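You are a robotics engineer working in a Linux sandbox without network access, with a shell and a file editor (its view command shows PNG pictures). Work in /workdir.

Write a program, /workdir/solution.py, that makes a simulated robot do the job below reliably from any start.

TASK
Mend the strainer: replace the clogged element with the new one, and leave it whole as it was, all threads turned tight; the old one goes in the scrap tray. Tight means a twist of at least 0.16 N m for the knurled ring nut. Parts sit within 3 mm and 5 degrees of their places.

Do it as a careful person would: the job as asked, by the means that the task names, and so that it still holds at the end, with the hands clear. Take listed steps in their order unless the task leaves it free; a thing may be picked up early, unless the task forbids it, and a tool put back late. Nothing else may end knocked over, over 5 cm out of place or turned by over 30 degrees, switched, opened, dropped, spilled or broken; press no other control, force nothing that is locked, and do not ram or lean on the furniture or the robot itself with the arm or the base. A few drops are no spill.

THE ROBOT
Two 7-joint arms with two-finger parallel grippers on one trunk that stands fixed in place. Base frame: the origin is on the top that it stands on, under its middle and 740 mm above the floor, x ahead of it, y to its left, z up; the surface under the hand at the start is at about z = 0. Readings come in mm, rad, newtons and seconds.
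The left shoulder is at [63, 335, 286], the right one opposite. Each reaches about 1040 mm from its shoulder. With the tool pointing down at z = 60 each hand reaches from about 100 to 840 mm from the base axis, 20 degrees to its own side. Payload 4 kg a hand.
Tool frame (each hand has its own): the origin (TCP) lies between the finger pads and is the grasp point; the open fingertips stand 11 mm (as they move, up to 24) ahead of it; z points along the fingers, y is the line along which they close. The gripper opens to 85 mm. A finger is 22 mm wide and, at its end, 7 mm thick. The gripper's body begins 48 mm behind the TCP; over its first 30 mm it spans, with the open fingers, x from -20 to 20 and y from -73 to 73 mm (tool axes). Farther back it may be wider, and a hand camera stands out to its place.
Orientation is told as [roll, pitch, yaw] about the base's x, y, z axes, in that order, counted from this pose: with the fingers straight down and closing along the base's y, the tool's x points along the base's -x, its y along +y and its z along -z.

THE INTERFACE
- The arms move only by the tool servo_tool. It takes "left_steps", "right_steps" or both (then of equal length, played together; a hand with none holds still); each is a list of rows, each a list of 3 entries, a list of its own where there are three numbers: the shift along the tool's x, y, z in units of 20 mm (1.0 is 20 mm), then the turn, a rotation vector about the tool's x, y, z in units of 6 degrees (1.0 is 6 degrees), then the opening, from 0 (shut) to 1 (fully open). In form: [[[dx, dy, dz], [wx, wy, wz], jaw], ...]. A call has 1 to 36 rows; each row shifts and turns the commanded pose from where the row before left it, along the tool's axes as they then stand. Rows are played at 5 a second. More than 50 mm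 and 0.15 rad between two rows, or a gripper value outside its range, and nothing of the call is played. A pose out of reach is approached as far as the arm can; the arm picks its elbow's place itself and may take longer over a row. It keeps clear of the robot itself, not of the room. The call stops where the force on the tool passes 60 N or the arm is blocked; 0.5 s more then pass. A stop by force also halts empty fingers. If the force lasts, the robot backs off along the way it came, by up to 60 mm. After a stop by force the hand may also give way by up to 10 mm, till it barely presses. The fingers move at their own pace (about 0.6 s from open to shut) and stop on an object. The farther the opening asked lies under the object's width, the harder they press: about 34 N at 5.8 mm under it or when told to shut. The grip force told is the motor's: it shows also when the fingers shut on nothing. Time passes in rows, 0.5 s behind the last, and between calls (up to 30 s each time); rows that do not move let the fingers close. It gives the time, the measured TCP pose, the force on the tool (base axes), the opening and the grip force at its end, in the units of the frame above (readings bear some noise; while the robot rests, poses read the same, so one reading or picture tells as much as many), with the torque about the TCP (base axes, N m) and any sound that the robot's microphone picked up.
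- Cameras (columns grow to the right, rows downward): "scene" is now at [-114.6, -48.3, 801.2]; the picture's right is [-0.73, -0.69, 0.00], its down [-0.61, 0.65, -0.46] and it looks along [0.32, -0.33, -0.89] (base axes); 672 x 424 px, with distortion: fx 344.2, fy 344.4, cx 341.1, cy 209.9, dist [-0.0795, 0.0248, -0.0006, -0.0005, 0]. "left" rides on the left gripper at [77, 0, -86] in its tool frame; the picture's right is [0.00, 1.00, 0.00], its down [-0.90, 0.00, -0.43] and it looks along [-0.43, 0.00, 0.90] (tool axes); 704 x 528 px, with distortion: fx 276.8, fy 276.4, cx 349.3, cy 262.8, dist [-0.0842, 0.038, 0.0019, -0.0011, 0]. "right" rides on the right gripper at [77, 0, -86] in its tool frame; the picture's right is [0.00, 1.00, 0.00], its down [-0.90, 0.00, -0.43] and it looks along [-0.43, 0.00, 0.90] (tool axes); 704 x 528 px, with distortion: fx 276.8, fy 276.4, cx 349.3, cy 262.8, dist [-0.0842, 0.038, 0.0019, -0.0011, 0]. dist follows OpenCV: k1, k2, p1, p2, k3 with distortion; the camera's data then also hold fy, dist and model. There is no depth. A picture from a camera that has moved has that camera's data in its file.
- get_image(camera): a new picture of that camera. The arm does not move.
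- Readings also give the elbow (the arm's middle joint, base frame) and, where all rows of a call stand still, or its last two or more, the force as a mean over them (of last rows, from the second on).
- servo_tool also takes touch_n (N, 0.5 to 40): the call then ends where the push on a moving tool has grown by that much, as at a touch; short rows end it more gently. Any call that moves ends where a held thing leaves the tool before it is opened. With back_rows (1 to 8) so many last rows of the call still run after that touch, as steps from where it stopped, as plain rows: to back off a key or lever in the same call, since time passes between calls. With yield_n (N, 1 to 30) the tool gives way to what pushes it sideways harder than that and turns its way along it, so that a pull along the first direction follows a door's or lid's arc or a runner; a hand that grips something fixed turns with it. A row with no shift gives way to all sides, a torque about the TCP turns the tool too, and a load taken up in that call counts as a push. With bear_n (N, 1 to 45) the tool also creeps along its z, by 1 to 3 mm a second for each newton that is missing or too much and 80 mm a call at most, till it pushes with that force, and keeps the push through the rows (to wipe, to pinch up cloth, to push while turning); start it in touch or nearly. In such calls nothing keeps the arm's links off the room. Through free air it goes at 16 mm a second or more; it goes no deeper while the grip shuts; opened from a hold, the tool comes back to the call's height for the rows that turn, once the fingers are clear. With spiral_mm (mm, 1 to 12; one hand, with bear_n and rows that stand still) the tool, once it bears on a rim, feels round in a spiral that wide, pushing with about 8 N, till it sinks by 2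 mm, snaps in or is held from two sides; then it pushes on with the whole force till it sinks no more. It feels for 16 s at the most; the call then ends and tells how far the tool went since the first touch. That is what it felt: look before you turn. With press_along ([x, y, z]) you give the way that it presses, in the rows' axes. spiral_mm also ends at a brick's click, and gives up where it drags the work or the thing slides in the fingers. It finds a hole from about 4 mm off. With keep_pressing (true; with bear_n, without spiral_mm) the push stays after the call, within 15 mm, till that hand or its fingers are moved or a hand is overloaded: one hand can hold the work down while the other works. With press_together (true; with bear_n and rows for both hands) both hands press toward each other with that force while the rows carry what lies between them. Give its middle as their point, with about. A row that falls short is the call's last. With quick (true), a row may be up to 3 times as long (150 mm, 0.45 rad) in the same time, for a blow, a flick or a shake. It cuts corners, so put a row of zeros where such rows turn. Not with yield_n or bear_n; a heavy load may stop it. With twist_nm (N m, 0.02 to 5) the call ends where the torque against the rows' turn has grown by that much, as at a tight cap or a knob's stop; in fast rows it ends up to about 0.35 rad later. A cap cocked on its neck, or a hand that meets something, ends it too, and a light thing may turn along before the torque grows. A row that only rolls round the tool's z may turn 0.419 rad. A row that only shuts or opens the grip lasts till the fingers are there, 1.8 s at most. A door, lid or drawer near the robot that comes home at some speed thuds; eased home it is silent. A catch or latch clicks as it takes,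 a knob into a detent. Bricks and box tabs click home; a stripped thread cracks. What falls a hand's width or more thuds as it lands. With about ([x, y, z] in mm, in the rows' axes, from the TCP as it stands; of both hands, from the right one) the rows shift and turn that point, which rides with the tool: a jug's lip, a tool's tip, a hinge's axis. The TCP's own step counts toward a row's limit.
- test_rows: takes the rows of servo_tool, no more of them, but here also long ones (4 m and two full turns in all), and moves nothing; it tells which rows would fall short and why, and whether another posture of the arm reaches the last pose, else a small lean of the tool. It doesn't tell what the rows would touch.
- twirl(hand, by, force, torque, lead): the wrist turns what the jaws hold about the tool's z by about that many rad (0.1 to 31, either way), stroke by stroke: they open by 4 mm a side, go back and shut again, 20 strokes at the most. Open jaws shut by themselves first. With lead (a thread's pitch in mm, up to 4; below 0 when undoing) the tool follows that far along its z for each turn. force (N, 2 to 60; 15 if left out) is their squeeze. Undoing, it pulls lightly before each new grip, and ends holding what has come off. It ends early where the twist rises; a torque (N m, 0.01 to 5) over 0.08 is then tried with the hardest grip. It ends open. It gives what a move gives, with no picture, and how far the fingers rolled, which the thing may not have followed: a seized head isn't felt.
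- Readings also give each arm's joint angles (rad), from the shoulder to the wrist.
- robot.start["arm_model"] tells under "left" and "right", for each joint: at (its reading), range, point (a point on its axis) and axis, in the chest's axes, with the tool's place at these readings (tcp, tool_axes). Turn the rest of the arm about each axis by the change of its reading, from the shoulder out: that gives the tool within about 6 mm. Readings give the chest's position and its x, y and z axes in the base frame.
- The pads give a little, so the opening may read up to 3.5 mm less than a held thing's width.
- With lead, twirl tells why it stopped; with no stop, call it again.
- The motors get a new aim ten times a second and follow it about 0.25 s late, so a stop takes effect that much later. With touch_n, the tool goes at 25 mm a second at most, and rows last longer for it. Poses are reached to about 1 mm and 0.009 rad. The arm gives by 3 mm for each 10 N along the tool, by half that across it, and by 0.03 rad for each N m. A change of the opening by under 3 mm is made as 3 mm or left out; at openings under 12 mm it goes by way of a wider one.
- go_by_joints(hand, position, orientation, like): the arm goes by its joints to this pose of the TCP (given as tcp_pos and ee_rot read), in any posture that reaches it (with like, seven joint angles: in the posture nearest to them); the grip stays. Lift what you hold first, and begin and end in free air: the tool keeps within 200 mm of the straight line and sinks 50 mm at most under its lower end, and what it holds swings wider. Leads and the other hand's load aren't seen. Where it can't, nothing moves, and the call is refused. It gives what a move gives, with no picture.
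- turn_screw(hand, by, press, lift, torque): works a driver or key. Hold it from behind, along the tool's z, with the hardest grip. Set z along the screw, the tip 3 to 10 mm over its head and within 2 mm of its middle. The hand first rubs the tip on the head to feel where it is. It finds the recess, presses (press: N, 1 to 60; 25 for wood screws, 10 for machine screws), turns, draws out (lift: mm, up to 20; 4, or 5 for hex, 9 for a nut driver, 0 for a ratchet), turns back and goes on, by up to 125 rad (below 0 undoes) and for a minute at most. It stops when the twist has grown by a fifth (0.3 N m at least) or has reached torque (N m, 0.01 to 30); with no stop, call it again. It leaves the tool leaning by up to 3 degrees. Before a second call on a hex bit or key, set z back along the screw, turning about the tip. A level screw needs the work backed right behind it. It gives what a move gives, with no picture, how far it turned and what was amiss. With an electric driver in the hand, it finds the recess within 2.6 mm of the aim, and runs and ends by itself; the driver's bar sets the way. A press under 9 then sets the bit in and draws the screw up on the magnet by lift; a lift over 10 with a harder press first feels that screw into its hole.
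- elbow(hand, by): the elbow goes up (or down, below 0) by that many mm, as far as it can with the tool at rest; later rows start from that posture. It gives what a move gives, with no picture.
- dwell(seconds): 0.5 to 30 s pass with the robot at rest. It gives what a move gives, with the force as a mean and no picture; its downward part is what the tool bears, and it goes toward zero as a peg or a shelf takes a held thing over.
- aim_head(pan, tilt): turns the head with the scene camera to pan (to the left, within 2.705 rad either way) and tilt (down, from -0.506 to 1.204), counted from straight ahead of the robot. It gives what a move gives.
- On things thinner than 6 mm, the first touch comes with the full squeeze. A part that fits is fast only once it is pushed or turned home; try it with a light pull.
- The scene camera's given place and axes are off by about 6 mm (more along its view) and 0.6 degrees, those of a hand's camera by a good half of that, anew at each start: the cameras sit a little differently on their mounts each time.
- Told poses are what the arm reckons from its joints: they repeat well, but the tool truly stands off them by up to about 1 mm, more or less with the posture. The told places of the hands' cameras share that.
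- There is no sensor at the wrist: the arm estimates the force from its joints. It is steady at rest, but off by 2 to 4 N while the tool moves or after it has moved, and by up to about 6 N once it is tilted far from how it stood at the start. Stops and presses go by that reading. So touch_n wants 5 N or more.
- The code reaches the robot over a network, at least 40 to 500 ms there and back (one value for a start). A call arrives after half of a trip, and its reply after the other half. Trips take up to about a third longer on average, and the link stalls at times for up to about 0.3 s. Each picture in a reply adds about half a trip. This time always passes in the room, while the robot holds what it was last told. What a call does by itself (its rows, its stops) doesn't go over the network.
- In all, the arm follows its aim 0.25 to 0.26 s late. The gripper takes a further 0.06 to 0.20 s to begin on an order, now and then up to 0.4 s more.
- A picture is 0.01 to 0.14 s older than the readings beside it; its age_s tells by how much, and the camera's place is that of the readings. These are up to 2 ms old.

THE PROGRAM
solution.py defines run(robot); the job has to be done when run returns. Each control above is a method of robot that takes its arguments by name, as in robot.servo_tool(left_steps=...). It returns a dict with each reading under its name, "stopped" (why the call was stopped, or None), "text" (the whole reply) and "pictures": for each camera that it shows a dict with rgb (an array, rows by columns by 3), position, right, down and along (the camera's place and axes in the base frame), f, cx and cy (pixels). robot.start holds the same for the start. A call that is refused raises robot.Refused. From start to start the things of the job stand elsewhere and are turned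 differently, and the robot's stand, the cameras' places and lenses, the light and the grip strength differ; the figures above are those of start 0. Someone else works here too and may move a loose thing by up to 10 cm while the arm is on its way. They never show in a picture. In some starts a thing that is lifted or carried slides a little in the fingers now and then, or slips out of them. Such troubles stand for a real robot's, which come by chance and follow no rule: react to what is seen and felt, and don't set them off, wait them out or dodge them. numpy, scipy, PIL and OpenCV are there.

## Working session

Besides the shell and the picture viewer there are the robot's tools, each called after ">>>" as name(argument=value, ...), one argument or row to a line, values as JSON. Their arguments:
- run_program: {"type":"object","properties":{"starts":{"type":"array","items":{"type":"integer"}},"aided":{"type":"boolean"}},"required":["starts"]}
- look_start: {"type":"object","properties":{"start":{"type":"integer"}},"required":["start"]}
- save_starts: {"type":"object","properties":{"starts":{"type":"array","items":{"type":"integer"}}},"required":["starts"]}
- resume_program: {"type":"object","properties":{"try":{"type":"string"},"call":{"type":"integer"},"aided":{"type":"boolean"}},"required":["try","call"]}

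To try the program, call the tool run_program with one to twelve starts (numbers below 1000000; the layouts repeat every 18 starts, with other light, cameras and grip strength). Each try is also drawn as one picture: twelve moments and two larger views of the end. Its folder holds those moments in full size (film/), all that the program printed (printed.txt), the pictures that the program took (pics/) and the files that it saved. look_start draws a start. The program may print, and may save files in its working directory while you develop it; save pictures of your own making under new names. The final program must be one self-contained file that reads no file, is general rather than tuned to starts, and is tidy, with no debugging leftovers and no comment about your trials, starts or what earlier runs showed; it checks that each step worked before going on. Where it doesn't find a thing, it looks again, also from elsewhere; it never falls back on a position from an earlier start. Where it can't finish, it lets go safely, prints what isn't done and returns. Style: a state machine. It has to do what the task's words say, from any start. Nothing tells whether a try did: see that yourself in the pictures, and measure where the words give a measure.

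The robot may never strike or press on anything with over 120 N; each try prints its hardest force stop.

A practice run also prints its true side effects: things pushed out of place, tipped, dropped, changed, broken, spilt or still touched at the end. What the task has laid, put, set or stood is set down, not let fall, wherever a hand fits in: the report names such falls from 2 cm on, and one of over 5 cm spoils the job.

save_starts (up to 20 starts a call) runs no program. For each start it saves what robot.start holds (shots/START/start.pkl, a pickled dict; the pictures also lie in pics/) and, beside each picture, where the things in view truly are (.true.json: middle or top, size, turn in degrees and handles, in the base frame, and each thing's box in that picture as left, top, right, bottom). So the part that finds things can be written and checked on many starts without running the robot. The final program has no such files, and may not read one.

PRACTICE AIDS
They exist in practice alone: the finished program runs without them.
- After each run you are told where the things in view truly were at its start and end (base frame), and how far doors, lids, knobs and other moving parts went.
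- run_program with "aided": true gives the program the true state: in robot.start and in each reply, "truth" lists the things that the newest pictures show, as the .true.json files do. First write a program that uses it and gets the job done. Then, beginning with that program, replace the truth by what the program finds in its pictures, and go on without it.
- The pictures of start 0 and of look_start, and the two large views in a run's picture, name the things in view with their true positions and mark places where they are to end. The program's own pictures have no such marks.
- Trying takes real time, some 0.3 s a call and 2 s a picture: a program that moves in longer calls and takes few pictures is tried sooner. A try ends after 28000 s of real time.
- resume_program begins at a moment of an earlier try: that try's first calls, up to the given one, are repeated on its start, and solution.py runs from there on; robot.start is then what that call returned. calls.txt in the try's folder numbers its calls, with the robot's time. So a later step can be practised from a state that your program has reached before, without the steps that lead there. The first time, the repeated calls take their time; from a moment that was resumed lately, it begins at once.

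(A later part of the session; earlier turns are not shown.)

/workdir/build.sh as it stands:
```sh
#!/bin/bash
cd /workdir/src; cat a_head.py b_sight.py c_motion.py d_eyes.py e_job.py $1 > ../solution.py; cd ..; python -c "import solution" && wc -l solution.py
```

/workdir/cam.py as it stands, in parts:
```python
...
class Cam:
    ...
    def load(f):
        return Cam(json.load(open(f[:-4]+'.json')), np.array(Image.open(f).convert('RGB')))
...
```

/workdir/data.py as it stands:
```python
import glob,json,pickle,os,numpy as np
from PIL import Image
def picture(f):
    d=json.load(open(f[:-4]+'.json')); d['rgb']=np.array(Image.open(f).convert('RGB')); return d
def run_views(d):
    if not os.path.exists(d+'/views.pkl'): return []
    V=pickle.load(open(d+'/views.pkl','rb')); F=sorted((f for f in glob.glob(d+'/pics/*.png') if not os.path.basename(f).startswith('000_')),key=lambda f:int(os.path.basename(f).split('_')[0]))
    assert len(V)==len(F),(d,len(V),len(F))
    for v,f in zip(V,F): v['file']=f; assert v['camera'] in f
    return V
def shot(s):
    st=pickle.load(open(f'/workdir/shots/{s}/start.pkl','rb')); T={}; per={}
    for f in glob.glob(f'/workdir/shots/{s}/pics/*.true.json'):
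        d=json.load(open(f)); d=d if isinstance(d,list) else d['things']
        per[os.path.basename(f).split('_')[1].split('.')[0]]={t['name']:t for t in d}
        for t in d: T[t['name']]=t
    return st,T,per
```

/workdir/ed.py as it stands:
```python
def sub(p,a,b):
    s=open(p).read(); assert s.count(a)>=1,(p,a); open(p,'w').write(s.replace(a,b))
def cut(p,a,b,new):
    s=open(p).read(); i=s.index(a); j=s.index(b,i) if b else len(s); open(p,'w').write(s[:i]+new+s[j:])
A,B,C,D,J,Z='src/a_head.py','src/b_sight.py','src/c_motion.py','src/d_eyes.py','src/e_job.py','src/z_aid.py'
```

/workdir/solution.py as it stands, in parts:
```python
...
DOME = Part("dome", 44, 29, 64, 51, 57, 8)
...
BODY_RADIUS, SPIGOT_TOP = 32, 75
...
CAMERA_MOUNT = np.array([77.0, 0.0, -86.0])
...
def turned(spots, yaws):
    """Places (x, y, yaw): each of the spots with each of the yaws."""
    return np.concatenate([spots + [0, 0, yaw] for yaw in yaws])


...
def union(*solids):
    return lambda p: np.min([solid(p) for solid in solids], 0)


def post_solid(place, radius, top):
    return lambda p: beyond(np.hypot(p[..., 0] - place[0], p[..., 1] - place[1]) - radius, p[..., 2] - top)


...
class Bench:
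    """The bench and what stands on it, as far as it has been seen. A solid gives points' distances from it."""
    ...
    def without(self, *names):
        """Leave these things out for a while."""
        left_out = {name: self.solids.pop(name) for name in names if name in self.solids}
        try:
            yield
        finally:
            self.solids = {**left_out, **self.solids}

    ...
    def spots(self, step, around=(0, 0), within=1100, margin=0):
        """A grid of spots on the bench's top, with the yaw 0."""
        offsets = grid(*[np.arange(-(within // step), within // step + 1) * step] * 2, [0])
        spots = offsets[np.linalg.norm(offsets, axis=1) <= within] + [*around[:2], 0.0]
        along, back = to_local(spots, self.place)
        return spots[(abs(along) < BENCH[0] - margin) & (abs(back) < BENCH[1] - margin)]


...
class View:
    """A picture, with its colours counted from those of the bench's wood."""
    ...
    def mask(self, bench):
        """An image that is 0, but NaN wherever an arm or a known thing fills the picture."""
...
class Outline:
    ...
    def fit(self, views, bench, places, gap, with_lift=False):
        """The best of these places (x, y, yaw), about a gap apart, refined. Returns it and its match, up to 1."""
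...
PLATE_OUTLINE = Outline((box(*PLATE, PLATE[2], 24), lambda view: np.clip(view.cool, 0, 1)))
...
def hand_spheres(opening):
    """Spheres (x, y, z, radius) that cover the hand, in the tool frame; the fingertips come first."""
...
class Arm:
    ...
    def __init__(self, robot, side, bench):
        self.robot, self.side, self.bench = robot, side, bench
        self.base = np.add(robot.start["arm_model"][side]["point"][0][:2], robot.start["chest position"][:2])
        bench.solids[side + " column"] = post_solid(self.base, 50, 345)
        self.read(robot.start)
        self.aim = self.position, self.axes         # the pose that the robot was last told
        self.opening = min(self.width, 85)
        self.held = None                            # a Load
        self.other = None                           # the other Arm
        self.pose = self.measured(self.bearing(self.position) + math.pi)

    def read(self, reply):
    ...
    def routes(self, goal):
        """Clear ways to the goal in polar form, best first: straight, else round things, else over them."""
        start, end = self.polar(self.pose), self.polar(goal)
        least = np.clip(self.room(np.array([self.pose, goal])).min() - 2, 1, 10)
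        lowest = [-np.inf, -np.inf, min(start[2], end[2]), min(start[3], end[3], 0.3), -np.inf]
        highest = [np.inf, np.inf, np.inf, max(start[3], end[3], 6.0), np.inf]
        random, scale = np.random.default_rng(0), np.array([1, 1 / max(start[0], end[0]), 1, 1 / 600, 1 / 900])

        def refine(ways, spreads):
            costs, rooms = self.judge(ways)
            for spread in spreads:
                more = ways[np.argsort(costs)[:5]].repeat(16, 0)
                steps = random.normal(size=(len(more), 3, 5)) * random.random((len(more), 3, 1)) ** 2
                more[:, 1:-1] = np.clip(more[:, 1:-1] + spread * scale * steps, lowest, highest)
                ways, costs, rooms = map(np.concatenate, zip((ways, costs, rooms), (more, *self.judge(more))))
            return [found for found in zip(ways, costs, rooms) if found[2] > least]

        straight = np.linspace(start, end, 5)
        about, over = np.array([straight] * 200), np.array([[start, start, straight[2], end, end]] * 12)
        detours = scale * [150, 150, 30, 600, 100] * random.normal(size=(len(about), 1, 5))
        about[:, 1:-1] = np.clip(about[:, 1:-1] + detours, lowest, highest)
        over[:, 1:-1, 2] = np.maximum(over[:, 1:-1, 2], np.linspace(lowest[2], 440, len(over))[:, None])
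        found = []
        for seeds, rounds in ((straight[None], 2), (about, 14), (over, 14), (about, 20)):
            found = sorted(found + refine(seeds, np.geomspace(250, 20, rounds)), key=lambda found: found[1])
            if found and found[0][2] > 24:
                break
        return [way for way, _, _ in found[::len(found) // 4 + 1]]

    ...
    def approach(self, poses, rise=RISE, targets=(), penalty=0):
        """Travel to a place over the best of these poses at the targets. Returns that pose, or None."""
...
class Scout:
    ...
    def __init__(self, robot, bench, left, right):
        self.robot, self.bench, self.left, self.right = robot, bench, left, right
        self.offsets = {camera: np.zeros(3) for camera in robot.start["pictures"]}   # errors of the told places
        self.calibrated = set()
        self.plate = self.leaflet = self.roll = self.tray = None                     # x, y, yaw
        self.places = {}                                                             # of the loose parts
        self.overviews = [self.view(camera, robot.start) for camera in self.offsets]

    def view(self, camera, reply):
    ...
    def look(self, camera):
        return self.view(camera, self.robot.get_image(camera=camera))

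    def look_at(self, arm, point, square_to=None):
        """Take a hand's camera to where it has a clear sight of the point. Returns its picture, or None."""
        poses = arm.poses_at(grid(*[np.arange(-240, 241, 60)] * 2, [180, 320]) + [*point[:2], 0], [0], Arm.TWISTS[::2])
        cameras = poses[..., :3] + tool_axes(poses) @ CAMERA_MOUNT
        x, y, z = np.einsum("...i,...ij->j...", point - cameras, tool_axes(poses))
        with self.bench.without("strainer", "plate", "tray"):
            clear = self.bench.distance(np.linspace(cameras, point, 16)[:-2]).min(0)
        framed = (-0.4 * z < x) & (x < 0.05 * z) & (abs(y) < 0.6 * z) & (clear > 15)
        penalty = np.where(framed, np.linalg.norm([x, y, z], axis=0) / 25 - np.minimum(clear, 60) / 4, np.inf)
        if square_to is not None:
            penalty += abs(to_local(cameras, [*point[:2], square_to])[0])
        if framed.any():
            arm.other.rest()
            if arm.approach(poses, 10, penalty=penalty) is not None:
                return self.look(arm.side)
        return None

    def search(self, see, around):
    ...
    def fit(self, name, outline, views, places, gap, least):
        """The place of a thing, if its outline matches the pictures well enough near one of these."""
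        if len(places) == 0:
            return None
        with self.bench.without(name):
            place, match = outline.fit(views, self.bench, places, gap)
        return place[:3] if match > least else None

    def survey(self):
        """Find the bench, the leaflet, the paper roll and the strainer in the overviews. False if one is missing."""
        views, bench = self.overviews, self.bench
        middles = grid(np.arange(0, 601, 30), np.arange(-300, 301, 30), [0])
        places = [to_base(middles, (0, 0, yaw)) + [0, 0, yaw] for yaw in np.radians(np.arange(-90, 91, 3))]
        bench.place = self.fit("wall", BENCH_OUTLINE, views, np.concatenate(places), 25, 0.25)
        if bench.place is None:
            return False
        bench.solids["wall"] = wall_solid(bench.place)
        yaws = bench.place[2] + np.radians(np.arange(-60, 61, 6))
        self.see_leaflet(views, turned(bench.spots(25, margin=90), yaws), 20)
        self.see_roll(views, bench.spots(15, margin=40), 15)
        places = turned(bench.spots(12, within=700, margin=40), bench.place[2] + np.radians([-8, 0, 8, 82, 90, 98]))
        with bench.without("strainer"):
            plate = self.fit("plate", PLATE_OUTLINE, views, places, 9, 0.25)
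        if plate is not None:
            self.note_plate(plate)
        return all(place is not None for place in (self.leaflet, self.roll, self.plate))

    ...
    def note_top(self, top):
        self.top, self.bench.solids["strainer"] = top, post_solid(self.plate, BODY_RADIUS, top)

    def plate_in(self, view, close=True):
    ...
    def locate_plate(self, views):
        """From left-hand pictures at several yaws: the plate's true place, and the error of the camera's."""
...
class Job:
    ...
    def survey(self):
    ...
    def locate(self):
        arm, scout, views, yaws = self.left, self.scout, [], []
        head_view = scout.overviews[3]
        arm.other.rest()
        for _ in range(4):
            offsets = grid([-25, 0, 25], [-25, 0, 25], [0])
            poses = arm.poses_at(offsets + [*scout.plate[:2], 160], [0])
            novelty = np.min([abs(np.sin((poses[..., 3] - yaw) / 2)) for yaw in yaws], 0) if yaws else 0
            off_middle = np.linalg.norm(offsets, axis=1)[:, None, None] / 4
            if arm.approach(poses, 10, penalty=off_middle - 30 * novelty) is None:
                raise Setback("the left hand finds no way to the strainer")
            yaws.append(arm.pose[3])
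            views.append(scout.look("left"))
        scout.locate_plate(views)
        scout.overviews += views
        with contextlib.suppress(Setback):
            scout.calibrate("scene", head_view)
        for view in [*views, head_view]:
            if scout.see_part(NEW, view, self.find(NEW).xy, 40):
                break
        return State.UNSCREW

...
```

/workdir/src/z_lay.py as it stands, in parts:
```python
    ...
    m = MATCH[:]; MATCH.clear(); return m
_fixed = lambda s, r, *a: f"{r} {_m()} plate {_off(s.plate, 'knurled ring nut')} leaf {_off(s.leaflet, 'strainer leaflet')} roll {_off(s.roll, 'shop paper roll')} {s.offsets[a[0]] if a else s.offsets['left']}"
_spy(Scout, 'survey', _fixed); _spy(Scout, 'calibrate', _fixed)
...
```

View /workdir/runs/030_start116/pics/394_right.png

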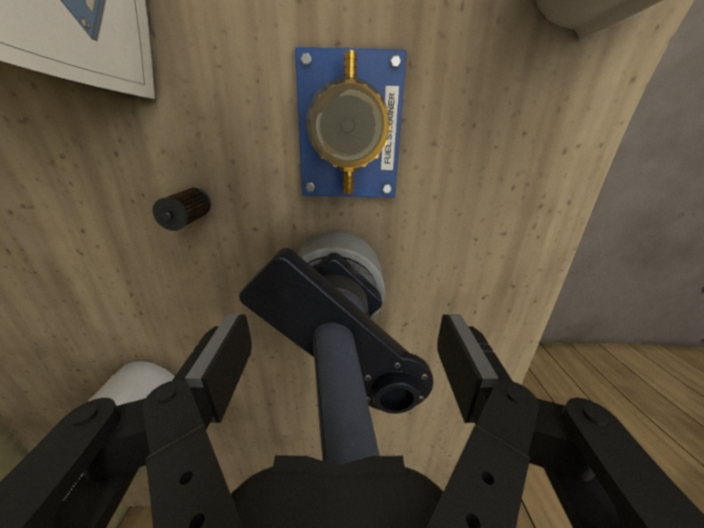

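```bash
cd /workdir && cat runs/030_start116/pics/394_right.json; cat t_cal2.py | head -40
```

```text
{"position": [93.7, -108.2, 277.0], "right": [-0.6921, -0.7218, -0.0034], "down": [-0.6524, 0.6235, 0.431], "along": [-0.3089, 0.3005, -0.9024], "f": 276.8, "cx": 349.3, "cy": 262.8, "fy": 276.4, "dist": [-0.0842, 0.038, 0.0019, -0.0011, 0], "model": "radial", "age_s": 0.024}from pt import *
R={}
for v in runs(): R.setdefault(v['run'],[]).append(v)
for run,vs in R.items():
    T=L[vs[0]['start']%18]; P=pl(T['knurled ring nut'])
    hv=[v for v in vs if v['camera']=='left' and abs(v['state']['left_tcp_pos'][2]-160)<15 and np.linalg.norm(np.array(v['state']['left_tcp_pos'][:2])-P[:2])<30][:4]
    if len(hv)<4: continue
    off=np.zeros(3); V=[]; A=[]; B=[]; sc=[]; yw=[]
    for v in hv:
        w,b=mk(v,off); V.append(w); b.solids['strainer']=post_solid(P,30,121)
        p,s=PLATE_OUTLINE.fit([w],b,P+grid(np.arange(-20,21,4),np.arange(-20,21,4),[-.05,0,.05]),4)
        # seen = true - offset
        A.append(np.column_stack([np.eye(3)[:,:2],-w.axes.T])); B.append([p[0],p[1],p[3]]); sc.append(s); yw.append(math.degrees(p[2]))
    A=np.vstack(A); B=np.concatenate(B); x=np.linalg.lstsq(A,B,rcond=None)[0]; off[:]=x[2:]
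    print(run,'plate err',x[:2]-P[:2],'off',off,'res',(B-A@x).reshape(-1,3).std(0).round(2).tolist(),'sc',np.round(sc,2).tolist(),'yaw',np.round(yw,1), 'twists',np.round([v['state']['left_ee_rot'][2] for v in hv],1))
    b.solids['strainer']=post_solid(P,32,121); b.solids['barbs']=post_solid(P,56,42); b.solids['plate']=post_solid(P,70,8)
    lf=pl(T['strainer leaflet'])
    p,s=LEAFLET_OUTLINE.fit(V,b,lf+grid(np.arange(-20,21,10),np.arange(-20,21,10),[-.04,0,.04]),8)
    o=f'      leaf {np.array(to_local(p,lf))} {err(p,lf)[2]:.1f} {s:.2f}'
    for v in vs:
        if v['camera']!='left': continue
        tcp=np.array(v['state']['left_tcp_pos'])
        for n in('new element','clogged element','knurled ring nut'):
            t=v['seen'].get(n)
            if not t or t['foot_top_z'][0]>2 or np.linalg.norm(tcp[:2]-t['centre'][:2])>20: continue
            w,b=mk(v,off); b.solids['strainer']=post_solid(P,32,75); b.solids['plate']=post_solid(P,70,8); q=pl(t)
            G=q+grid(np.arange(-30,31,3),np.arange(-30,31,3),[0])
            for nm,ol in ([('sil',ELEMENT_OUTLINE),('cap',CAP_OUTLINE)] if 'el' in n else [('ring',RING_OUTLINE)]):
                p,s=ol.fit([w],b,G,3); a=math.atan2(w.position[1]-q[1],w.position[0]-q[0])
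                o+=f' | {n[:3]} {nm} {np.array(to_local(p,[*q[:2],a]))} {s:.2f}'
    print(o,flush=True)
```

```bash
cd /workdir && cat > t_116.py <<'EOF'
from solution import *
from data import picture
from PIL import Image
np.set_printoptions(precision=2, suppress=True)
b=Bench(); b.place=np.array([250,-250,-math.pi/4])
P=np.array([98,-115,-math.pi/4])
b.solids['strainer']=post_solid(P,BODY_RADIUS,121)
v=View(picture('runs/030_start116/pics/394_right.png'),np.zeros(3),np.array([[0,0,5000,1.]]))
places = turned(b.spots(4, P, 36), P[2] + np.array([-0.05, 0, 0.05]))
print(PLATE_OUTLINE.fit([v],b,places,4,with_lift=True))
m=v.mask(b)
with b.without('strainer'): print(PLATE_OUTLINE.fit([v],b,places,4,with_lift=True))
im=np.clip(v.cool,0,1)*255; im=np.dstack([im,im,im]); im[np.isnan(m),0]=200
Image.fromarray(im.astype(np.uint8)).save('my/m116.png')
EOF
python t_116.py
```

```text
(array([  98.  , -111.12,   -0.79,   -3.  ]), np.float64(0.319529033842541))
(array([  97.38, -110.62,   -0.78,   -0.75]), np.float64(0.7987571624388178))
```

View /workdir/my/m116.png

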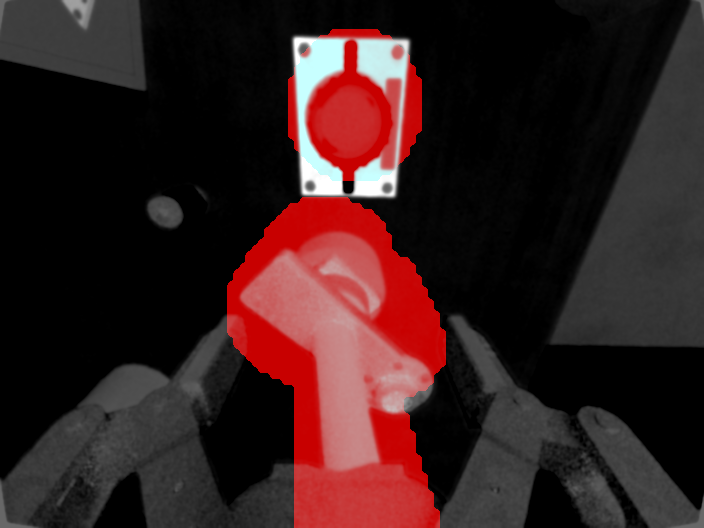

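```bash
cd /workdir && cat > /tmp/e2.py <<'EOF'
import sys; sys.path.insert(0,'/workdir')
from ed import *
sub(D,'''        self.top, self.bench.solids["strainer"] = top, post_solid(self.plate, BODY_RADIUS, top)
''','''        body, upper_part = post_solid(self.plate, BODY_RADIUS, SPIGOT_TOP), post_solid(self.plate, DOME.width / 2, top)
        self.top, self.bench.solids["strainer"] = top, union(body, upper_part)
''')
sub(D,'''        self.places = {}                                                             # of the loose parts
''','''        self.places = {}                                                             # of the loose parts
        self.viewpoints = {left: [], right: []}                                      # already looked from
''')
sub(D,'''        """Take a hand's camera to where it has a clear sight of the point. Returns its picture, or None."""
''','''        """Take a hand's camera to a new place with a clear sight of the point. Returns its picture, or None."""
''')
sub(D,'''        if square_to is not None:
''','''        for viewpoint in self.viewpoints[arm]:
            penalty += 15 * np.exp(-np.linalg.norm(cameras - viewpoint, axis=-1) / 80)
        if square_to is not None:
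''')
sub(D,'''            if arm.approach(poses, 10, penalty=penalty) is not None:
                return self.look(arm.side)
''','''            if arm.approach(poses, 10, penalty=penalty) is not None:
                self.viewpoints[arm].append(arm.position + arm.axes @ CAMERA_MOUNT)
                return self.look(arm.side)
''')
sub(D,'''    def survey(self):
        """Find the bench, the leaflet, the paper roll and the strainer in the overviews. False if one is missing."""
        views, bench = self.overviews, self.bench
''','''    def survey(self, more_views=()):
        """Find the bench, the leaflet, the paper roll and the strainer in the overviews. False if one is missing."""
        views, bench = [*self.overviews, *more_views], self.bench
''')
sub(J,'''        scout.locate_plate(views)
        scout.overviews += views
''','''        try:
            scout.locate_plate(views)
        except Setback:
            scout.survey(views)
            raise
        scout.overviews += views
''')
sub(C,'''        random, scale = np.random.default_rng(0), np.array([1, 1 / max(start[0], end[0]), 1, 1 / 600, 1 / 900])
''','''        random, scale = self.random, np.array([1, 1 / max(start[0], end[0]), 1, 1 / 600, 1 / 900])
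''')
sub(C,'''        self.other = None                           # the other Arm
''','''        self.other = None                           # the other Arm
        self.random = np.random.default_rng(0)      # for trying out routes
''')
sub(Z,'''{s.offsets[a[0]] if a else s.offsets['left']}''','''{s.offsets[a[0]] if a and isinstance(a[0], str) else s.offsets['left']}''')
EOF
python /tmp/e2.py && ./build.sh && cat pt.py && cat > t_pl2.py <<'EOF'
from solution import *
from data import picture
import glob, json, os
np.set_printoptions(precision=2, suppress=True, linewidth=200)
def one(f,P):
    out=[]
    v=View(picture(f),np.zeros(3),np.array([[0,0,5000,1.]]))
    for solid in (post_solid(P,BODY_RADIUS,121), union(post_solid(P,BODY_RADIUS,75),post_solid(P,22,121))):
        b=Bench(); b.place=np.array([250,-250,-math.pi/4]); b.solids['strainer']=solid
        places = turned(b.spots(4, P, 36), P[2] + np.array([-0.05, 0, 0.05]))
        p,s=PLATE_OUTLINE.fit([v],b,places,4,with_lift=True); out.append(np.array([p[0]-P[0],p[1]-P[1],p[3],s]))
    return out,v
print(one('runs/030_start116/pics/394_right.png',np.array([98,-115,-math.pi/4]))[0])
PL={108:(168,-185),111:(203.6,-220.7),112:(168.3,-256),114:(133,-221),116:(97.6,-114.6),118:(62.2,-150),119:(97.6,-185.3)}
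for s,xy in PL.items():
    d=glob.glob(f'runs/0*_start{s}')[0]; P=np.array([*xy,-math.pi/4])
    F=sorted((f for f in glob.glob(d+'/pics/*_left.png') if not os.path.basename(f).startswith('000')),key=lambda f:int(os.path.basename(f).split('_')[0]))[:4]
    R=[one(f,P) for f in F]
    for k in (0,1):
        rows=np.vstack([np.column_stack([np.eye(3)[:, :2], -v.axes.T]) for _,v in R]); seen=np.concatenate([o[k][:3] for o,_ in R])
        x=np.linalg.lstsq(rows,seen,rcond=None)[0]
        print(s,k,'err',x[:2],'off',x[2:],'res',abs(rows@x-seen).reshape(-1,3).max(0),'sc',np.array([o[k][3] for o,_ in R]))
EOF
python t_pl2.py
```

```text
1434 solution.py
import sys,time,types,numpy as np,math,cv2
from allviews import *
from solution import *
from PIL import Image
np.set_printoptions(precision=1,suppress=True,linewidth=200)
ST0=shot(0)[0]
def setup(v):
    st=dict(v['state']); st['arm_model']=ST0['arm_model']
    r=types.SimpleNamespace(start=st); b=Bench(); arms=[Arm(r,s,b) for s in('left','right')]
    return b,np.vstack([a.balls() for a in arms])
def mk(v,off=None):
    b,balls=setup(v); return View(picture(v['file']),np.zeros(3) if off is None else off,balls),b
def turned(spots,yaws): return np.concatenate([spots+[0,0,y] for y in yaws])
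def err(p,t,per=math.tau): d=np.array(p[:3])-t; d[2]=math.degrees((d[2]+per/2)%per-per/2); return d
def true_bench(T0):
    P=pl(T0['knurled ring nut']); return np.array([*to_base([[0,140,0]],P)[0,:2],P[2]])
def draw(view,outl,place,im):
    p=np.array(place[:3]); im=im.copy()
    if outl.is_round: p[2]=math.atan2(view.position[1]-p[1],view.position[0]-p[0])
    for E,_ in outl.layers:
        P=to_base(E[:,:3],p); N=to_base(E[:,3:6],p*[0,0,1]); P[:,2]-=E[:,6]*(((view.position-P)*N).sum(-1)>0)
        q=(P-view.position)@view.axes.T; uv=q[:,:2]/q[:,2:]*view.focal+view.centre
        for (a,b),z in zip(uv,q[:,2]):
            if z>0 and abs(a)<2000 and abs(b)<2000: im[max(int(round(b)),0):int(round(b))+1,max(int(round(a)),0):int(round(a))+1]=(0,255,0)
    return im
def undist(v):
    p=picture(v['file']); return cv2.undistort(p['rgb'],np.array([[p['f'],0,p['cx']],[0,p['fy'],p['cy']],[0,0,1]]),np.array(p['dist']))
def furnish(b,T,dome=True):
    P=pl(L_of(T)); b.place=true_bench({'knurled ring nut':L_of(T)})
    b.solids.update(strainer=post_solid(P,32,121),barbs=post_solid(P,56,42),plate=post_solid(P,70,8),leaflet=leaflet_solid(pl(T['strainer leaflet'])),roll=post_solid(pl(T['shop paper roll']),56,230))
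    if 'scrap' in T: b.solids['tray']=tray_solid(pl(T['scrap']))
    return P
def L_of(T): return T['_plate']
[array([ 0.  ,  3.88, -3.  ,  0.32]), array([-0.5 ,  4.38, -1.12,  0.77])]
108 0 err [ 0.67 -0.86] off [ 1.24 -2.37  7.8 ] res [1.04 0.42 1.69] sc [0.63 0.64 0.66 0.8 ]
108 1 err [ 0.84 -0.81] off [ 1.24 -2.61  7.9 ] res [1.45 0.58 2.25] sc [0.68 0.67 0.69 0.79]
111 0 err [ 1.36 -1.81] off [ 2.87 -0.38  3.97] res [0.64 1.27 0.38] sc [0.62 0.73 0.68 0.79]
111 1 err [ 1.4  -1.81] off [ 2.89 -0.31  3.9 ] res [0.63 1.24 0.29] sc [0.62 0.79 0.76 0.81]
112 0 err [-1.48 -0.43] off [ 2.97 -0.02  0.09] res [0.14 0.18 2.53] sc [0.41 0.79 0.78 0.77]
112 1 err [-1.27 -0.38] off [ 2.92 -0.3   0.58] res [0.36 0.38 1.97] sc [0.41 0.82 0.78 0.8 ]
114 0 err [-0.76 -0.36] off [ 0.2  -0.2  -2.69] res [0.23 0.08 1.22] sc [0.72 0.84 0.68 0.78]
114 1 err [-0.74 -0.27] off [ 0.16 -0.29 -2.53] res [0.23 0.08 1.03] sc [0.72 0.89 0.78 0.81]
116 0 err [ 0.82 -1.24] off [ 1.15  5.72 -4.23] res [ 1.28  2.84 11.34] sc [0.46 0.53 0.65 0.76]
116 1 err [1.2  1.87] off [-1.81  1.32  2.39] res [ 1.96  4.46 11.15] sc [0.48 0.53 0.73 0.79]
118 0 err [-0.2  -0.64] off [ 2.07  3.72 -0.2 ] res [0.96 0.46 1.02] sc [0.38 0.63 0.75 0.83]
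118 1 err [-0.27 -0.85] off [ 2.23  3.84 -0.14] res [1.26 0.73 1.77] sc [0.38 0.66 0.78 0.85]
119 0 err [-0.81  2.41] off [-5.32  2.11  1.13] res [0.96 1.57 1.62] sc [0.54 0.71 0.63 0.8 ]
119 1 err [-0.78  2.45] off [-5.27  2.1   1.12] res [1.01 1.59 1.62] sc [0.54 0.74 0.75 0.79]
```

```bash
cd /workdir && cat > t_pl3.py <<'EOF'
from solution import *
from data import picture
from PIL import Image
import glob, json, os
np.set_printoptions(precision=2, suppress=True, linewidth=200)
M=np.array([[0,1,0],[-0.903,0,-0.43],[-0.43,0,0.903]])
def view(f,w=85):
    p=picture(f); C=np.array([p['right'],p['down'],p['along']]); T=C.T@M; tcp=np.array(p['position'])-T@CAMERA_MOUNT
    h=hand_spheres(w); h[:,:3]=tcp+h[:,:3]@T.T
    return View(p,np.zeros(3),h),p
def one(f,P):
    v,p=view(f)
    b=Bench(); b.place=np.array([250,-250,-math.pi/4]); b.solids['strainer']=union(post_solid(P,BODY_RADIUS,75),post_solid(P,22,121))
    places = turned(b.spots(4, P, 36), P[2] + np.array([-0.05, 0, 0.05]))
    q,s=PLATE_OUTLINE.fit([v],b,places,4,with_lift=True)
    im=cv2.undistort(p['rgb'],np.array([[p['f'],0,p['cx']],[0,p['fy'],p['cy']],[0,0,1]]),np.array(p['dist'])).copy()
    m=np.isnan(v.mask(b)); im[m]=(im[m]*0.6+[90,0,0]).astype(np.uint8)
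    return np.array([q[0]-P[0],q[1]-P[1],q[3],s]),v,im
PL={108:(168,-185),111:(203.6,-220.7),112:(168.3,-256),114:(133,-221),116:(97.6,-114.6),118:(62.2,-150),119:(97.6,-185.3)}
if __name__=='__main__':
  ims=[]
  for s,xy in PL.items():
    d=glob.glob(f'runs/0*_start{s}')[0]; P=np.array([*xy,-math.pi/4])
    F=sorted((f for f in glob.glob(d+'/pics/*_left.png') if not os.path.basename(f).startswith('000')),key=lambda f:int(os.path.basename(f).split('_')[0]))[:4]
    R=[one(f,P) for f in F]
    rows=np.vstack([np.column_stack([np.eye(3)[:, :2], -v.axes.T]) for _,v,_ in R]); seen=np.concatenate([o[:3] for o,_,_ in R])
    x=np.linalg.lstsq(rows,seen,rcond=None)[0]
    print(s,'err',x[:2],'off',x[2:],'res',abs(rows@x-seen).reshape(-1,3).max(0),'sc',np.array([o[3] for o,_,_ in R]),[os.path.basename(f)[:3] for f in F])
    if s in (112,116,118): ims.append(np.hstack([cv2.resize(im,None,fx=.5,fy=.5,interpolation=cv2.INTER_AREA) for _,_,im in R]))
  Image.fromarray(np.vstack(ims)).save('my/loc.png')
EOF
python t_pl3.py
```

```text
108 err [ 0.67 -0.3 ] off [ 0.74 -3.03  8.63] res [1.3  1.04 4.41] sc [0.66 0.67 0.65 0.79] ['011', '017', '024', '030']
111 err [ 1.4  -1.81] off [ 2.89 -0.31  3.9 ] res [0.63 1.24 0.29] sc [0.62 0.79 0.76 0.81] ['011', '017', '024', '030']
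112 err [-1.3  -0.65] off [3.27 0.04 0.22] res [0.23 0.34 1.69] sc [0.45 0.82 0.81 0.8 ] ['010', '018', '024', '029']
114 err [-0.77 -0.22] off [ 0.11 -0.35 -2.45] res [0.23 0.07 1.31] sc [0.67 0.89 0.78 0.81] ['011', '020', '029', '040']
116 err [1.16 1.87] off [-1.84  1.27  2.47] res [ 1.96  4.43 11.06] sc [0.48 0.53 0.73 0.8 ] ['011', '019', '026', '032']
118 err [-0.06  0.28] off [1.17 2.52 1.62] res [1.28 2.29 5.62] sc [0.37 0.66 0.78 0.85] ['011', '017', '024', '030']
119 err [-0.78  2.45] off [-5.27  2.1   1.12] res [1.01 1.59 1.62] sc [0.54 0.74 0.75 0.79] ['010', '016', '023', '030']
```

View /workdir/my/loc.png

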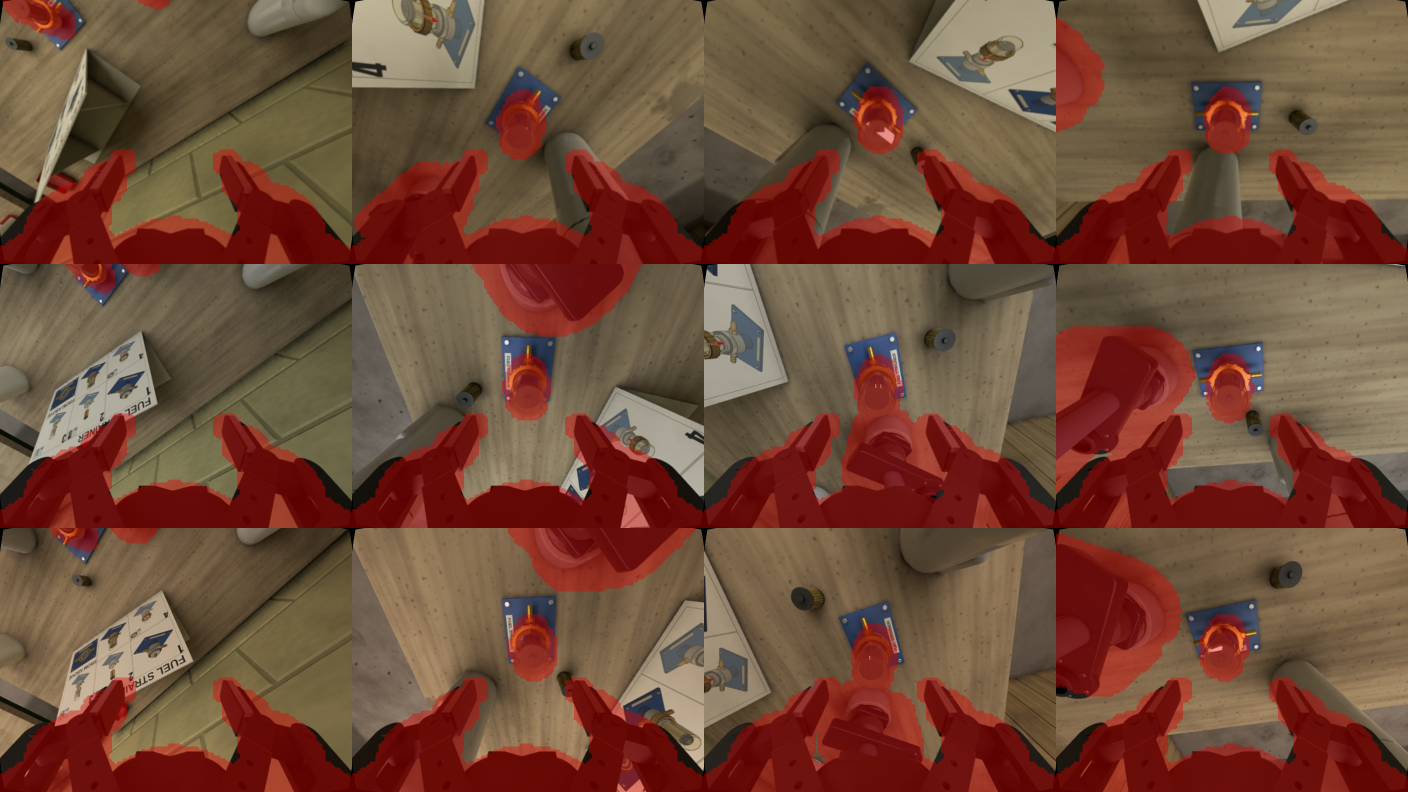

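```bash
cd /workdir && cat > t_pl4.py <<'EOF'
from t_pl3 import *
PL={108:(168.3,-185.3),109:(168.3,-185.3),110:(168.3,-185.3),111:(203.6,-220.7),112:(168.3,-256),113:(168.3,-185.3),114:(133,-220.7),115:(168.3,-185.3),116:(97.6,-114.6),117:(168.3,-256),118:(62.2,-150),119:(97.6,-185.3)}
for s,xy in PL.items():
    d=glob.glob(f'runs/0*_start{s}')[0]; P=np.array([*xy,-math.pi/4])
    F=sorted((f for f in glob.glob(d+'/pics/*_left.png') if not os.path.basename(f).startswith('000')),key=lambda f:int(os.path.basename(f).split('_')[0]))
    F=[f for f in F if abs(json.load(open(f[:-4]+'.json'))['position'][2]-256)<12][:4]
    R=[one(f,P) for f in F]
    rows=np.vstack([np.column_stack([np.eye(3)[:, :2], -v.axes.T]) for _,v,_ in R]); seen=np.concatenate([o[:3] for o,_,_ in R])
    x=np.linalg.lstsq(rows,seen,rcond=None)[0]
    print(s,'err',x[:2],'off',x[2:],'res',abs(rows@x-seen).reshape(-1,3).max(0),'sc',np.array([o[3] for o,_,_ in R]))
EOF
python t_pl4.py
```

```text
108 err [-0.15 -0.51] off [ 0.99 -1.81  7.75] res [0.17 0.05 0.85] sc [0.67 0.66 0.79 0.82]
109 err [0.32 1.13] off [0.78 4.64 2.22] res [0.32 0.41 0.74] sc [0.71 0.68 0.79 0.81]
110 err [-0.51  0.61] off [-3.38  0.81  1.32] res [0.41 0.39 0.46] sc [0.68 0.75 0.78 0.79]
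111 err [ 1.21 -1.3 ] off [ 2.44 -0.31  3.8 ] res [0.35 0.15 0.56] sc [0.79 0.76 0.81 0.89]
112 err [-1.03 -0.21] off [ 3.1  -0.01 -0.84] res [0.23 0.16 1.11] sc [0.82 0.81 0.8  0.78]
113 err [0.16 0.01] off [ 2.14 -3.02 -9.02] res [0.06 0.04 0.27] sc [0.65 0.6  0.77 0.82]
114 err [-0.66 -0.61] off [ 0.17 -0.19 -2.79] res [0.1  0.11 0.57] sc [0.89 0.78 0.82 0.74]
115 err [-0.9  -0.29] off [-0.33  0.92  4.8 ] res [0.19 0.13 0.19] sc [0.76 0.78 0.81 0.86]
116 err [1.07 0.11] off [-0.12  3.37 -0.68] res [0.29 0.42 0.57] sc [0.53 0.73 0.8  0.78]
117 err [-0.36 -0.77] off [-0.63 -2.41  0.82] res [0.16 0.13 0.65] sc [0.8  0.81 0.82 0.81]
118 err [ 0.25 -0.63] off [ 2.12  3.24 -0.22] res [0.19 0.22 1.58] sc [0.66 0.78 0.85 0.81]
119 err [-0.34  2.03] off [-4.75  1.6   1.19] res [0.28 0.44 0.79] sc [0.74 0.75 0.79 0.85]
```

>>> run_program(
  starts=[116,120,121,122,123,124,125],
)

```text
start 116: the program ran to its end; ended at 706 s after 399 calls; force stops 0; side effects: none; picture: runs/031_start116/film.png
truly, at the start (base frame, mm): new element middle [49.0, -216.0, 27.0], turned -174.0 degrees; clear strainer dome middle [98.0, -115.0, 89.0], turned -45.0 degrees; knurled ring nut middle [98.0, -115.0, 57.0], turned -45.0 degrees; clogged element middle [98.0, -115.0, 90.0], turned -45.0 degrees; scrap top [771.0, -254.0, 4.0], turned 38.0 degrees; strainer leaflet middle [433.0, -131.0, 133.0], turned -56.0 degrees; shop paper roll middle [437.0, -510.0, 115.0], turned 49.0 degrees
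truly, at the end (base frame, mm): new element middle [98.0, -114.0, 90.0], turned -169.0 degrees; clear strainer dome middle [98.0, -115.0, 89.0], turned -47.0 degrees; knurled ring nut middle [98.0, -115.0, 57.0], turned 45.0 degrees; scrap top [771.0, -254.0, 4.0], turned 38.0 degrees; strainer leaflet middle [433.0, -131.0, 133.0], turned -56.0 degrees
Setback while trying to put the clogged element in the scrap tray: the clogged element has left the right hand.
The strainer is mended, and the clogged element is in the scrap tray.

start 120: the program ran to its end; ended at 656 s after 381 calls; force stops 0; side effects: none; picture: runs/031_start120/film.png
truly, at the start (base frame, mm): new element middle [344.0, -457.0, 27.0], turned -73.0 degrees; clear strainer dome middle [239.0, -256.0, 89.0], turned -45.0 degrees; knurled ring nut middle [239.0, -256.0, 57.0], turned -45.0 degrees; clogged element middle [239.0, -256.0, 90.0], turned -45.0 degrees; scrap top [860.0, -429.0, 4.0], turned 47.0 degrees; strainer leaflet middle [607.0, -212.0, 133.0], turned -64.0 degrees; shop paper roll middle [579.0, -652.0, 115.0], turned 49.0 degrees
truly, at the end (base frame, mm): new element middle [239.0, -256.0, 90.0], turned -52.0 degrees; clear strainer dome middle [239.0, -256.0, 89.0], turned -45.0 degrees; knurled ring nut middle [239.0, -256.0, 57.0], turned 51.0 degrees; clogged element middle [859.0, -430.0, 31.0], turned -76.0 degrees
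The strainer is mended, and the clogged element is in the scrap tray.

start 121: the program ran to its end; ended at 673 s after 384 calls; force stops 0; side effects: none; picture: runs/031_start121/film.png
truly, at the start (base frame, mm): new element middle [272.0, -135.0, 27.0], turned -5.0 degrees; clear strainer dome middle [168.0, -185.0, 89.0], turned -45.0 degrees; knurled ring nut middle [168.0, -185.0, 57.0], turned -45.0 degrees; clogged element middle [168.0, -185.0, 90.0], turned -45.0 degrees; scrap top [817.0, -362.0, 4.0], turned 82.0 degrees; shop paper roll middle [508.0, -581.0, 115.0], turned 49.0 degrees; strainer leaflet middle [527.0, -113.0, 133.0], turned -60.0 degrees
truly, at the end (base frame, mm): new element middle [169.0, -185.0, 90.0], turned -18.0 degrees; clear strainer dome middle [168.0, -186.0, 89.0], turned -45.0 degrees; knurled ring nut middle [168.0, -185.0, 57.0], turned -126.0 degrees; clogged element middle [820.0, -363.0, 31.0], turned -142.0 degrees
Setback while trying to put the clogged element in the scrap tray: the clogged element has left the right hand.
The strainer is mended, and the clogged element is in the scrap tray.

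start 122: the program ran to its end; ended at 745 s after 417 calls; force stops 0; side effects: none; picture: runs/031_start122/film.png
truly, at the start (base frame, mm): new element middle [332.0, -212.0, 27.0], turned -28.0 degrees; clear strainer dome middle [168.0, -185.0, 89.0], turned -45.0 degrees; knurled ring nut middle [168.0, -185.0, 57.0], turned -45.0 degrees; clogged element middle [168.0, -185.0, 90.0], turned -45.0 degrees; scrap top [801.0, -239.0, 4.0], turned 35.0 degrees; strainer leaflet middle [513.0, -16.0, 133.0], turned -27.0 degrees; shop paper roll middle [508.0, -581.0, 115.0], turned 49.0 degrees
truly, at the end (base frame, mm): new element middle [168.0, -185.0, 90.0], turned -43.0 degrees; clear strainer dome middle [168.0, -186.0, 89.0], turned -40.0 degrees; knurled ring nut middle [168.0, -185.0, 57.0], turned 53.0 degrees; clogged element middle [802.0, -239.0, 31.0], turned -97.0 degrees; scrap top [801.0, -239.0, 4.0], turned 35.0 degrees; strainer leaflet middle [513.0, -16.0, 133.0], turned -27.0 degrees
The strainer is mended, and the clogged element is in the scrap tray.

start 123: the program ran to its end; ended at 694 s after 390 calls; force stops 0; side effects: none; picture: runs/031_start123/film.png
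truly, at the start (base frame, mm): new element middle [290.0, -135.0, 27.0], turned 57.0 degrees; clear strainer dome middle [168.0, -185.0, 89.0], turned -45.0 degrees; knurled ring nut middle [168.0, -185.0, 57.0], turned -45.0 degrees; clogged element middle [168.0, -185.0, 90.0], turned -45.0 degrees; shop paper roll middle [508.0, -581.0, 115.0], turned 49.0 degrees; strainer leaflet middle [496.0, -26.0, 133.0], turned -49.0 degrees
truly, at the end (base frame, mm): new element middle [168.0, -186.0, 90.0], turned 43.0 degrees; clear strainer dome middle [168.0, -186.0, 89.0], turned -47.0 degrees; knurled ring nut middle [168.0, -185.0, 57.0], turned -131.0 degrees; clogged element middle [786.0, -208.0, 31.0], turned -81.0 degrees; strainer leaflet middle [496.0, -26.0, 133.0], turned -49.0 degrees
Setback while trying to put back the dome and the ring nut: the dome has left the left hand.
The strainer is mended, and the clogged element is in the scrap tray.

start 124: the program ran to its end; ended at 674 s after 393 calls; force stops 0; side effects: none; picture: runs/031_start124/film.png
truly, at the start (base frame, mm): new element middle [142.0, -301.0, 27.0], turned 96.0 degrees; clear strainer dome middle [204.0, -221.0, 89.0], turned -45.0 degrees; knurled ring nut middle [204.0, -221.0, 57.0], turned -45.0 degrees; clogged element middle [204.0, -221.0, 90.0], turned -45.0 degrees; scrap top [803.0, -394.0, 4.0], turned 59.0 degrees; shop paper roll middle [543.0, -616.0, 115.0], turned 49.0 degrees; strainer leaflet middle [541.0, -218.0, 133.0], turned -49.0 degrees
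truly, at the end (base frame, mm): new element middle [204.0, -221.0, 90.0], turned 117.0 degrees; clear strainer dome middle [204.0, -221.0, 89.0], turned -47.0 degrees; knurled ring nut middle [204.0, -221.0, 57.0], turned 24.0 degrees; clogged element middle [803.0, -393.0, 31.0], turned 22.0 degrees; scrap top [803.0, -394.0, 4.0], turned 59.0 degrees
The strainer is mended, and the clogged element is in the scrap tray.

start 125: the program ran to its end; ended at 1148 s after 627 calls; force stops 0; side effects: pressed on the robot itself with the arm or base; picture: runs/031_start125/film.png
truly, at the start (base frame, mm): clear strainer dome middle [62.0, -221.0, 89.0], turned -45.0 degrees; knurled ring nut middle [62.0, -221.0, 57.0], turned -45.0 degrees; clogged element middle [62.0, -221.0, 90.0], turned -45.0 degrees; scrap top [628.0, -405.0, 4.0], turned 37.0 degrees; shop paper roll middle [402.0, -616.0, 115.0], turned 49.0 degrees; strainer leaflet middle [354.0, -245.0, 133.0], turned -37.0 degrees; scrap tray middle [628.0, -405.0, 15.0], turned 37.0 degrees
truly, at the end (base frame, mm): new element middle [62.0, -221.0, 90.0], turned 18.0 degrees; clear strainer dome middle [62.0, -221.0, 89.0], turned -104.0 degrees; knurled ring nut middle [62.0, -221.0, 57.0], turned -39.0 degrees; clogged element middle [624.0, -400.0, 31.0], turned -11.0 degrees; scrap top [628.0, -405.0, 4.0], turned 37.0 degrees
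Setback while trying to fit the new element: the left arm was stopped on its way: it fell short.
The strainer is mended, and the clogged element is in the scrap tray.
```

View /workdir/runs/031_start125/film.png

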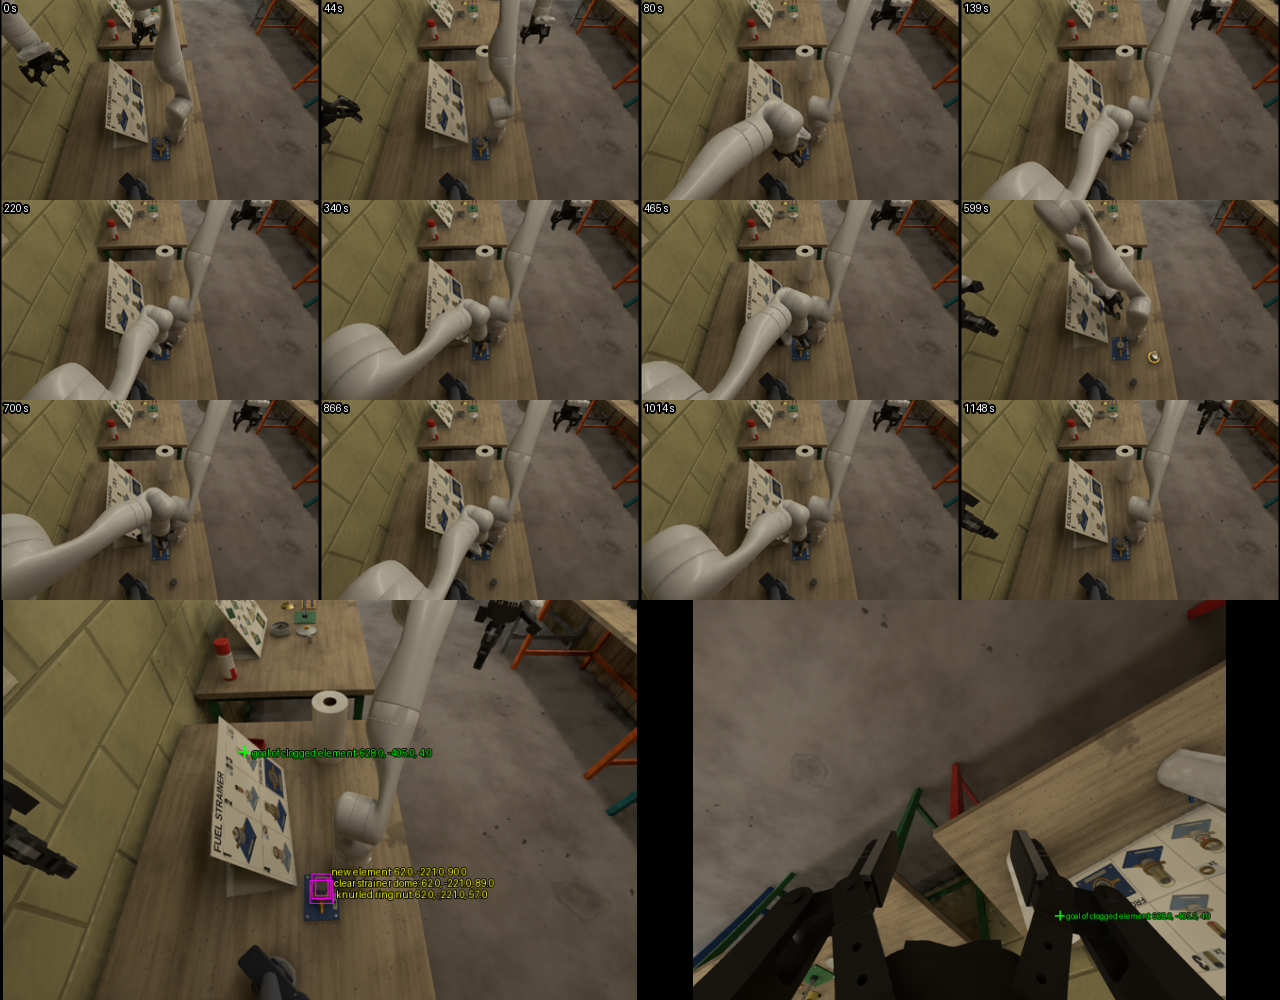

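```bash
cd /workdir && ls runs/031_start116/pics | grep png | tail -4; ls runs/031_start125/pics | grep png | tr '\n' ' '; ./build.sh z_aid.py
```

```text
418_right.png
421_right.png
434_right.png
440_right.png
000_left.png 000_right.png 000_scene.png 010_scene.png 011_left.png 013_right.png 014_scene.png 020_left.png 031_right.png 044_left.png 054_left.png 061_left.png 070_left.png 293_scene.png 319_scene.png 344_scene.png 358_right.png 367_right.png 370_right.png 391_left.png 394_left.png 413_scene.png 422_scene.png 427_left.png 430_left.png 633_left.png 635_right.png 636_scene.png 642_right.png 646_right.png 647_right.png 656_right.png 659_right.png 672_right.png 678_right.png 1514 solution.py
```

View /workdir/runs/031_start116/pics/440_right.png

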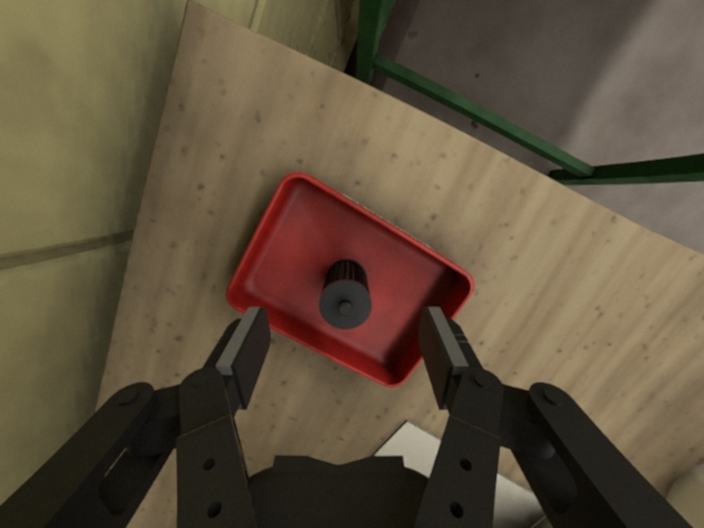

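>>> run_program(
  starts=[125],
  aided=true,
)

```text
start 125: the program ran to its end; ended at 1232 s after 691 calls; force stops 0; side effects: none; picture: runs/032_start125/film.png
truly, at the start (base frame, mm): clear strainer dome middle [62.0, -221.0, 89.0], turned -45.0 degrees; knurled ring nut middle [62.0, -221.0, 57.0], turned -45.0 degrees; clogged element middle [62.0, -221.0, 90.0], turned -45.0 degrees; scrap top [628.0, -405.0, 4.0], turned 37.0 degrees; shop paper roll middle [402.0, -616.0, 115.0], turned 49.0 degrees; strainer leaflet middle [354.0, -245.0, 133.0], turned -37.0 degrees; scrap tray middle [628.0, -405.0, 15.0], turned 37.0 degrees
truly, at the end (base frame, mm): new element middle [62.0, -221.0, 90.0], turned 151.0 degrees; clear strainer dome middle [62.0, -221.0, 89.0], turned -50.0 degrees; knurled ring nut middle [62.0, -221.0, 57.0], turned 13.0 degrees; clogged element middle [625.0, -402.0, 31.0], turned 158.0 degrees
Setback while trying to take off the dome and the ring nut: the dome has left the left hand.
Setback while trying to take out the clogged element: the clogged element has left the left hand.
Setback while trying to fit the new element: the new element has left the right hand.
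The strainer is mended, and the clogged element is in the scrap tray.
```

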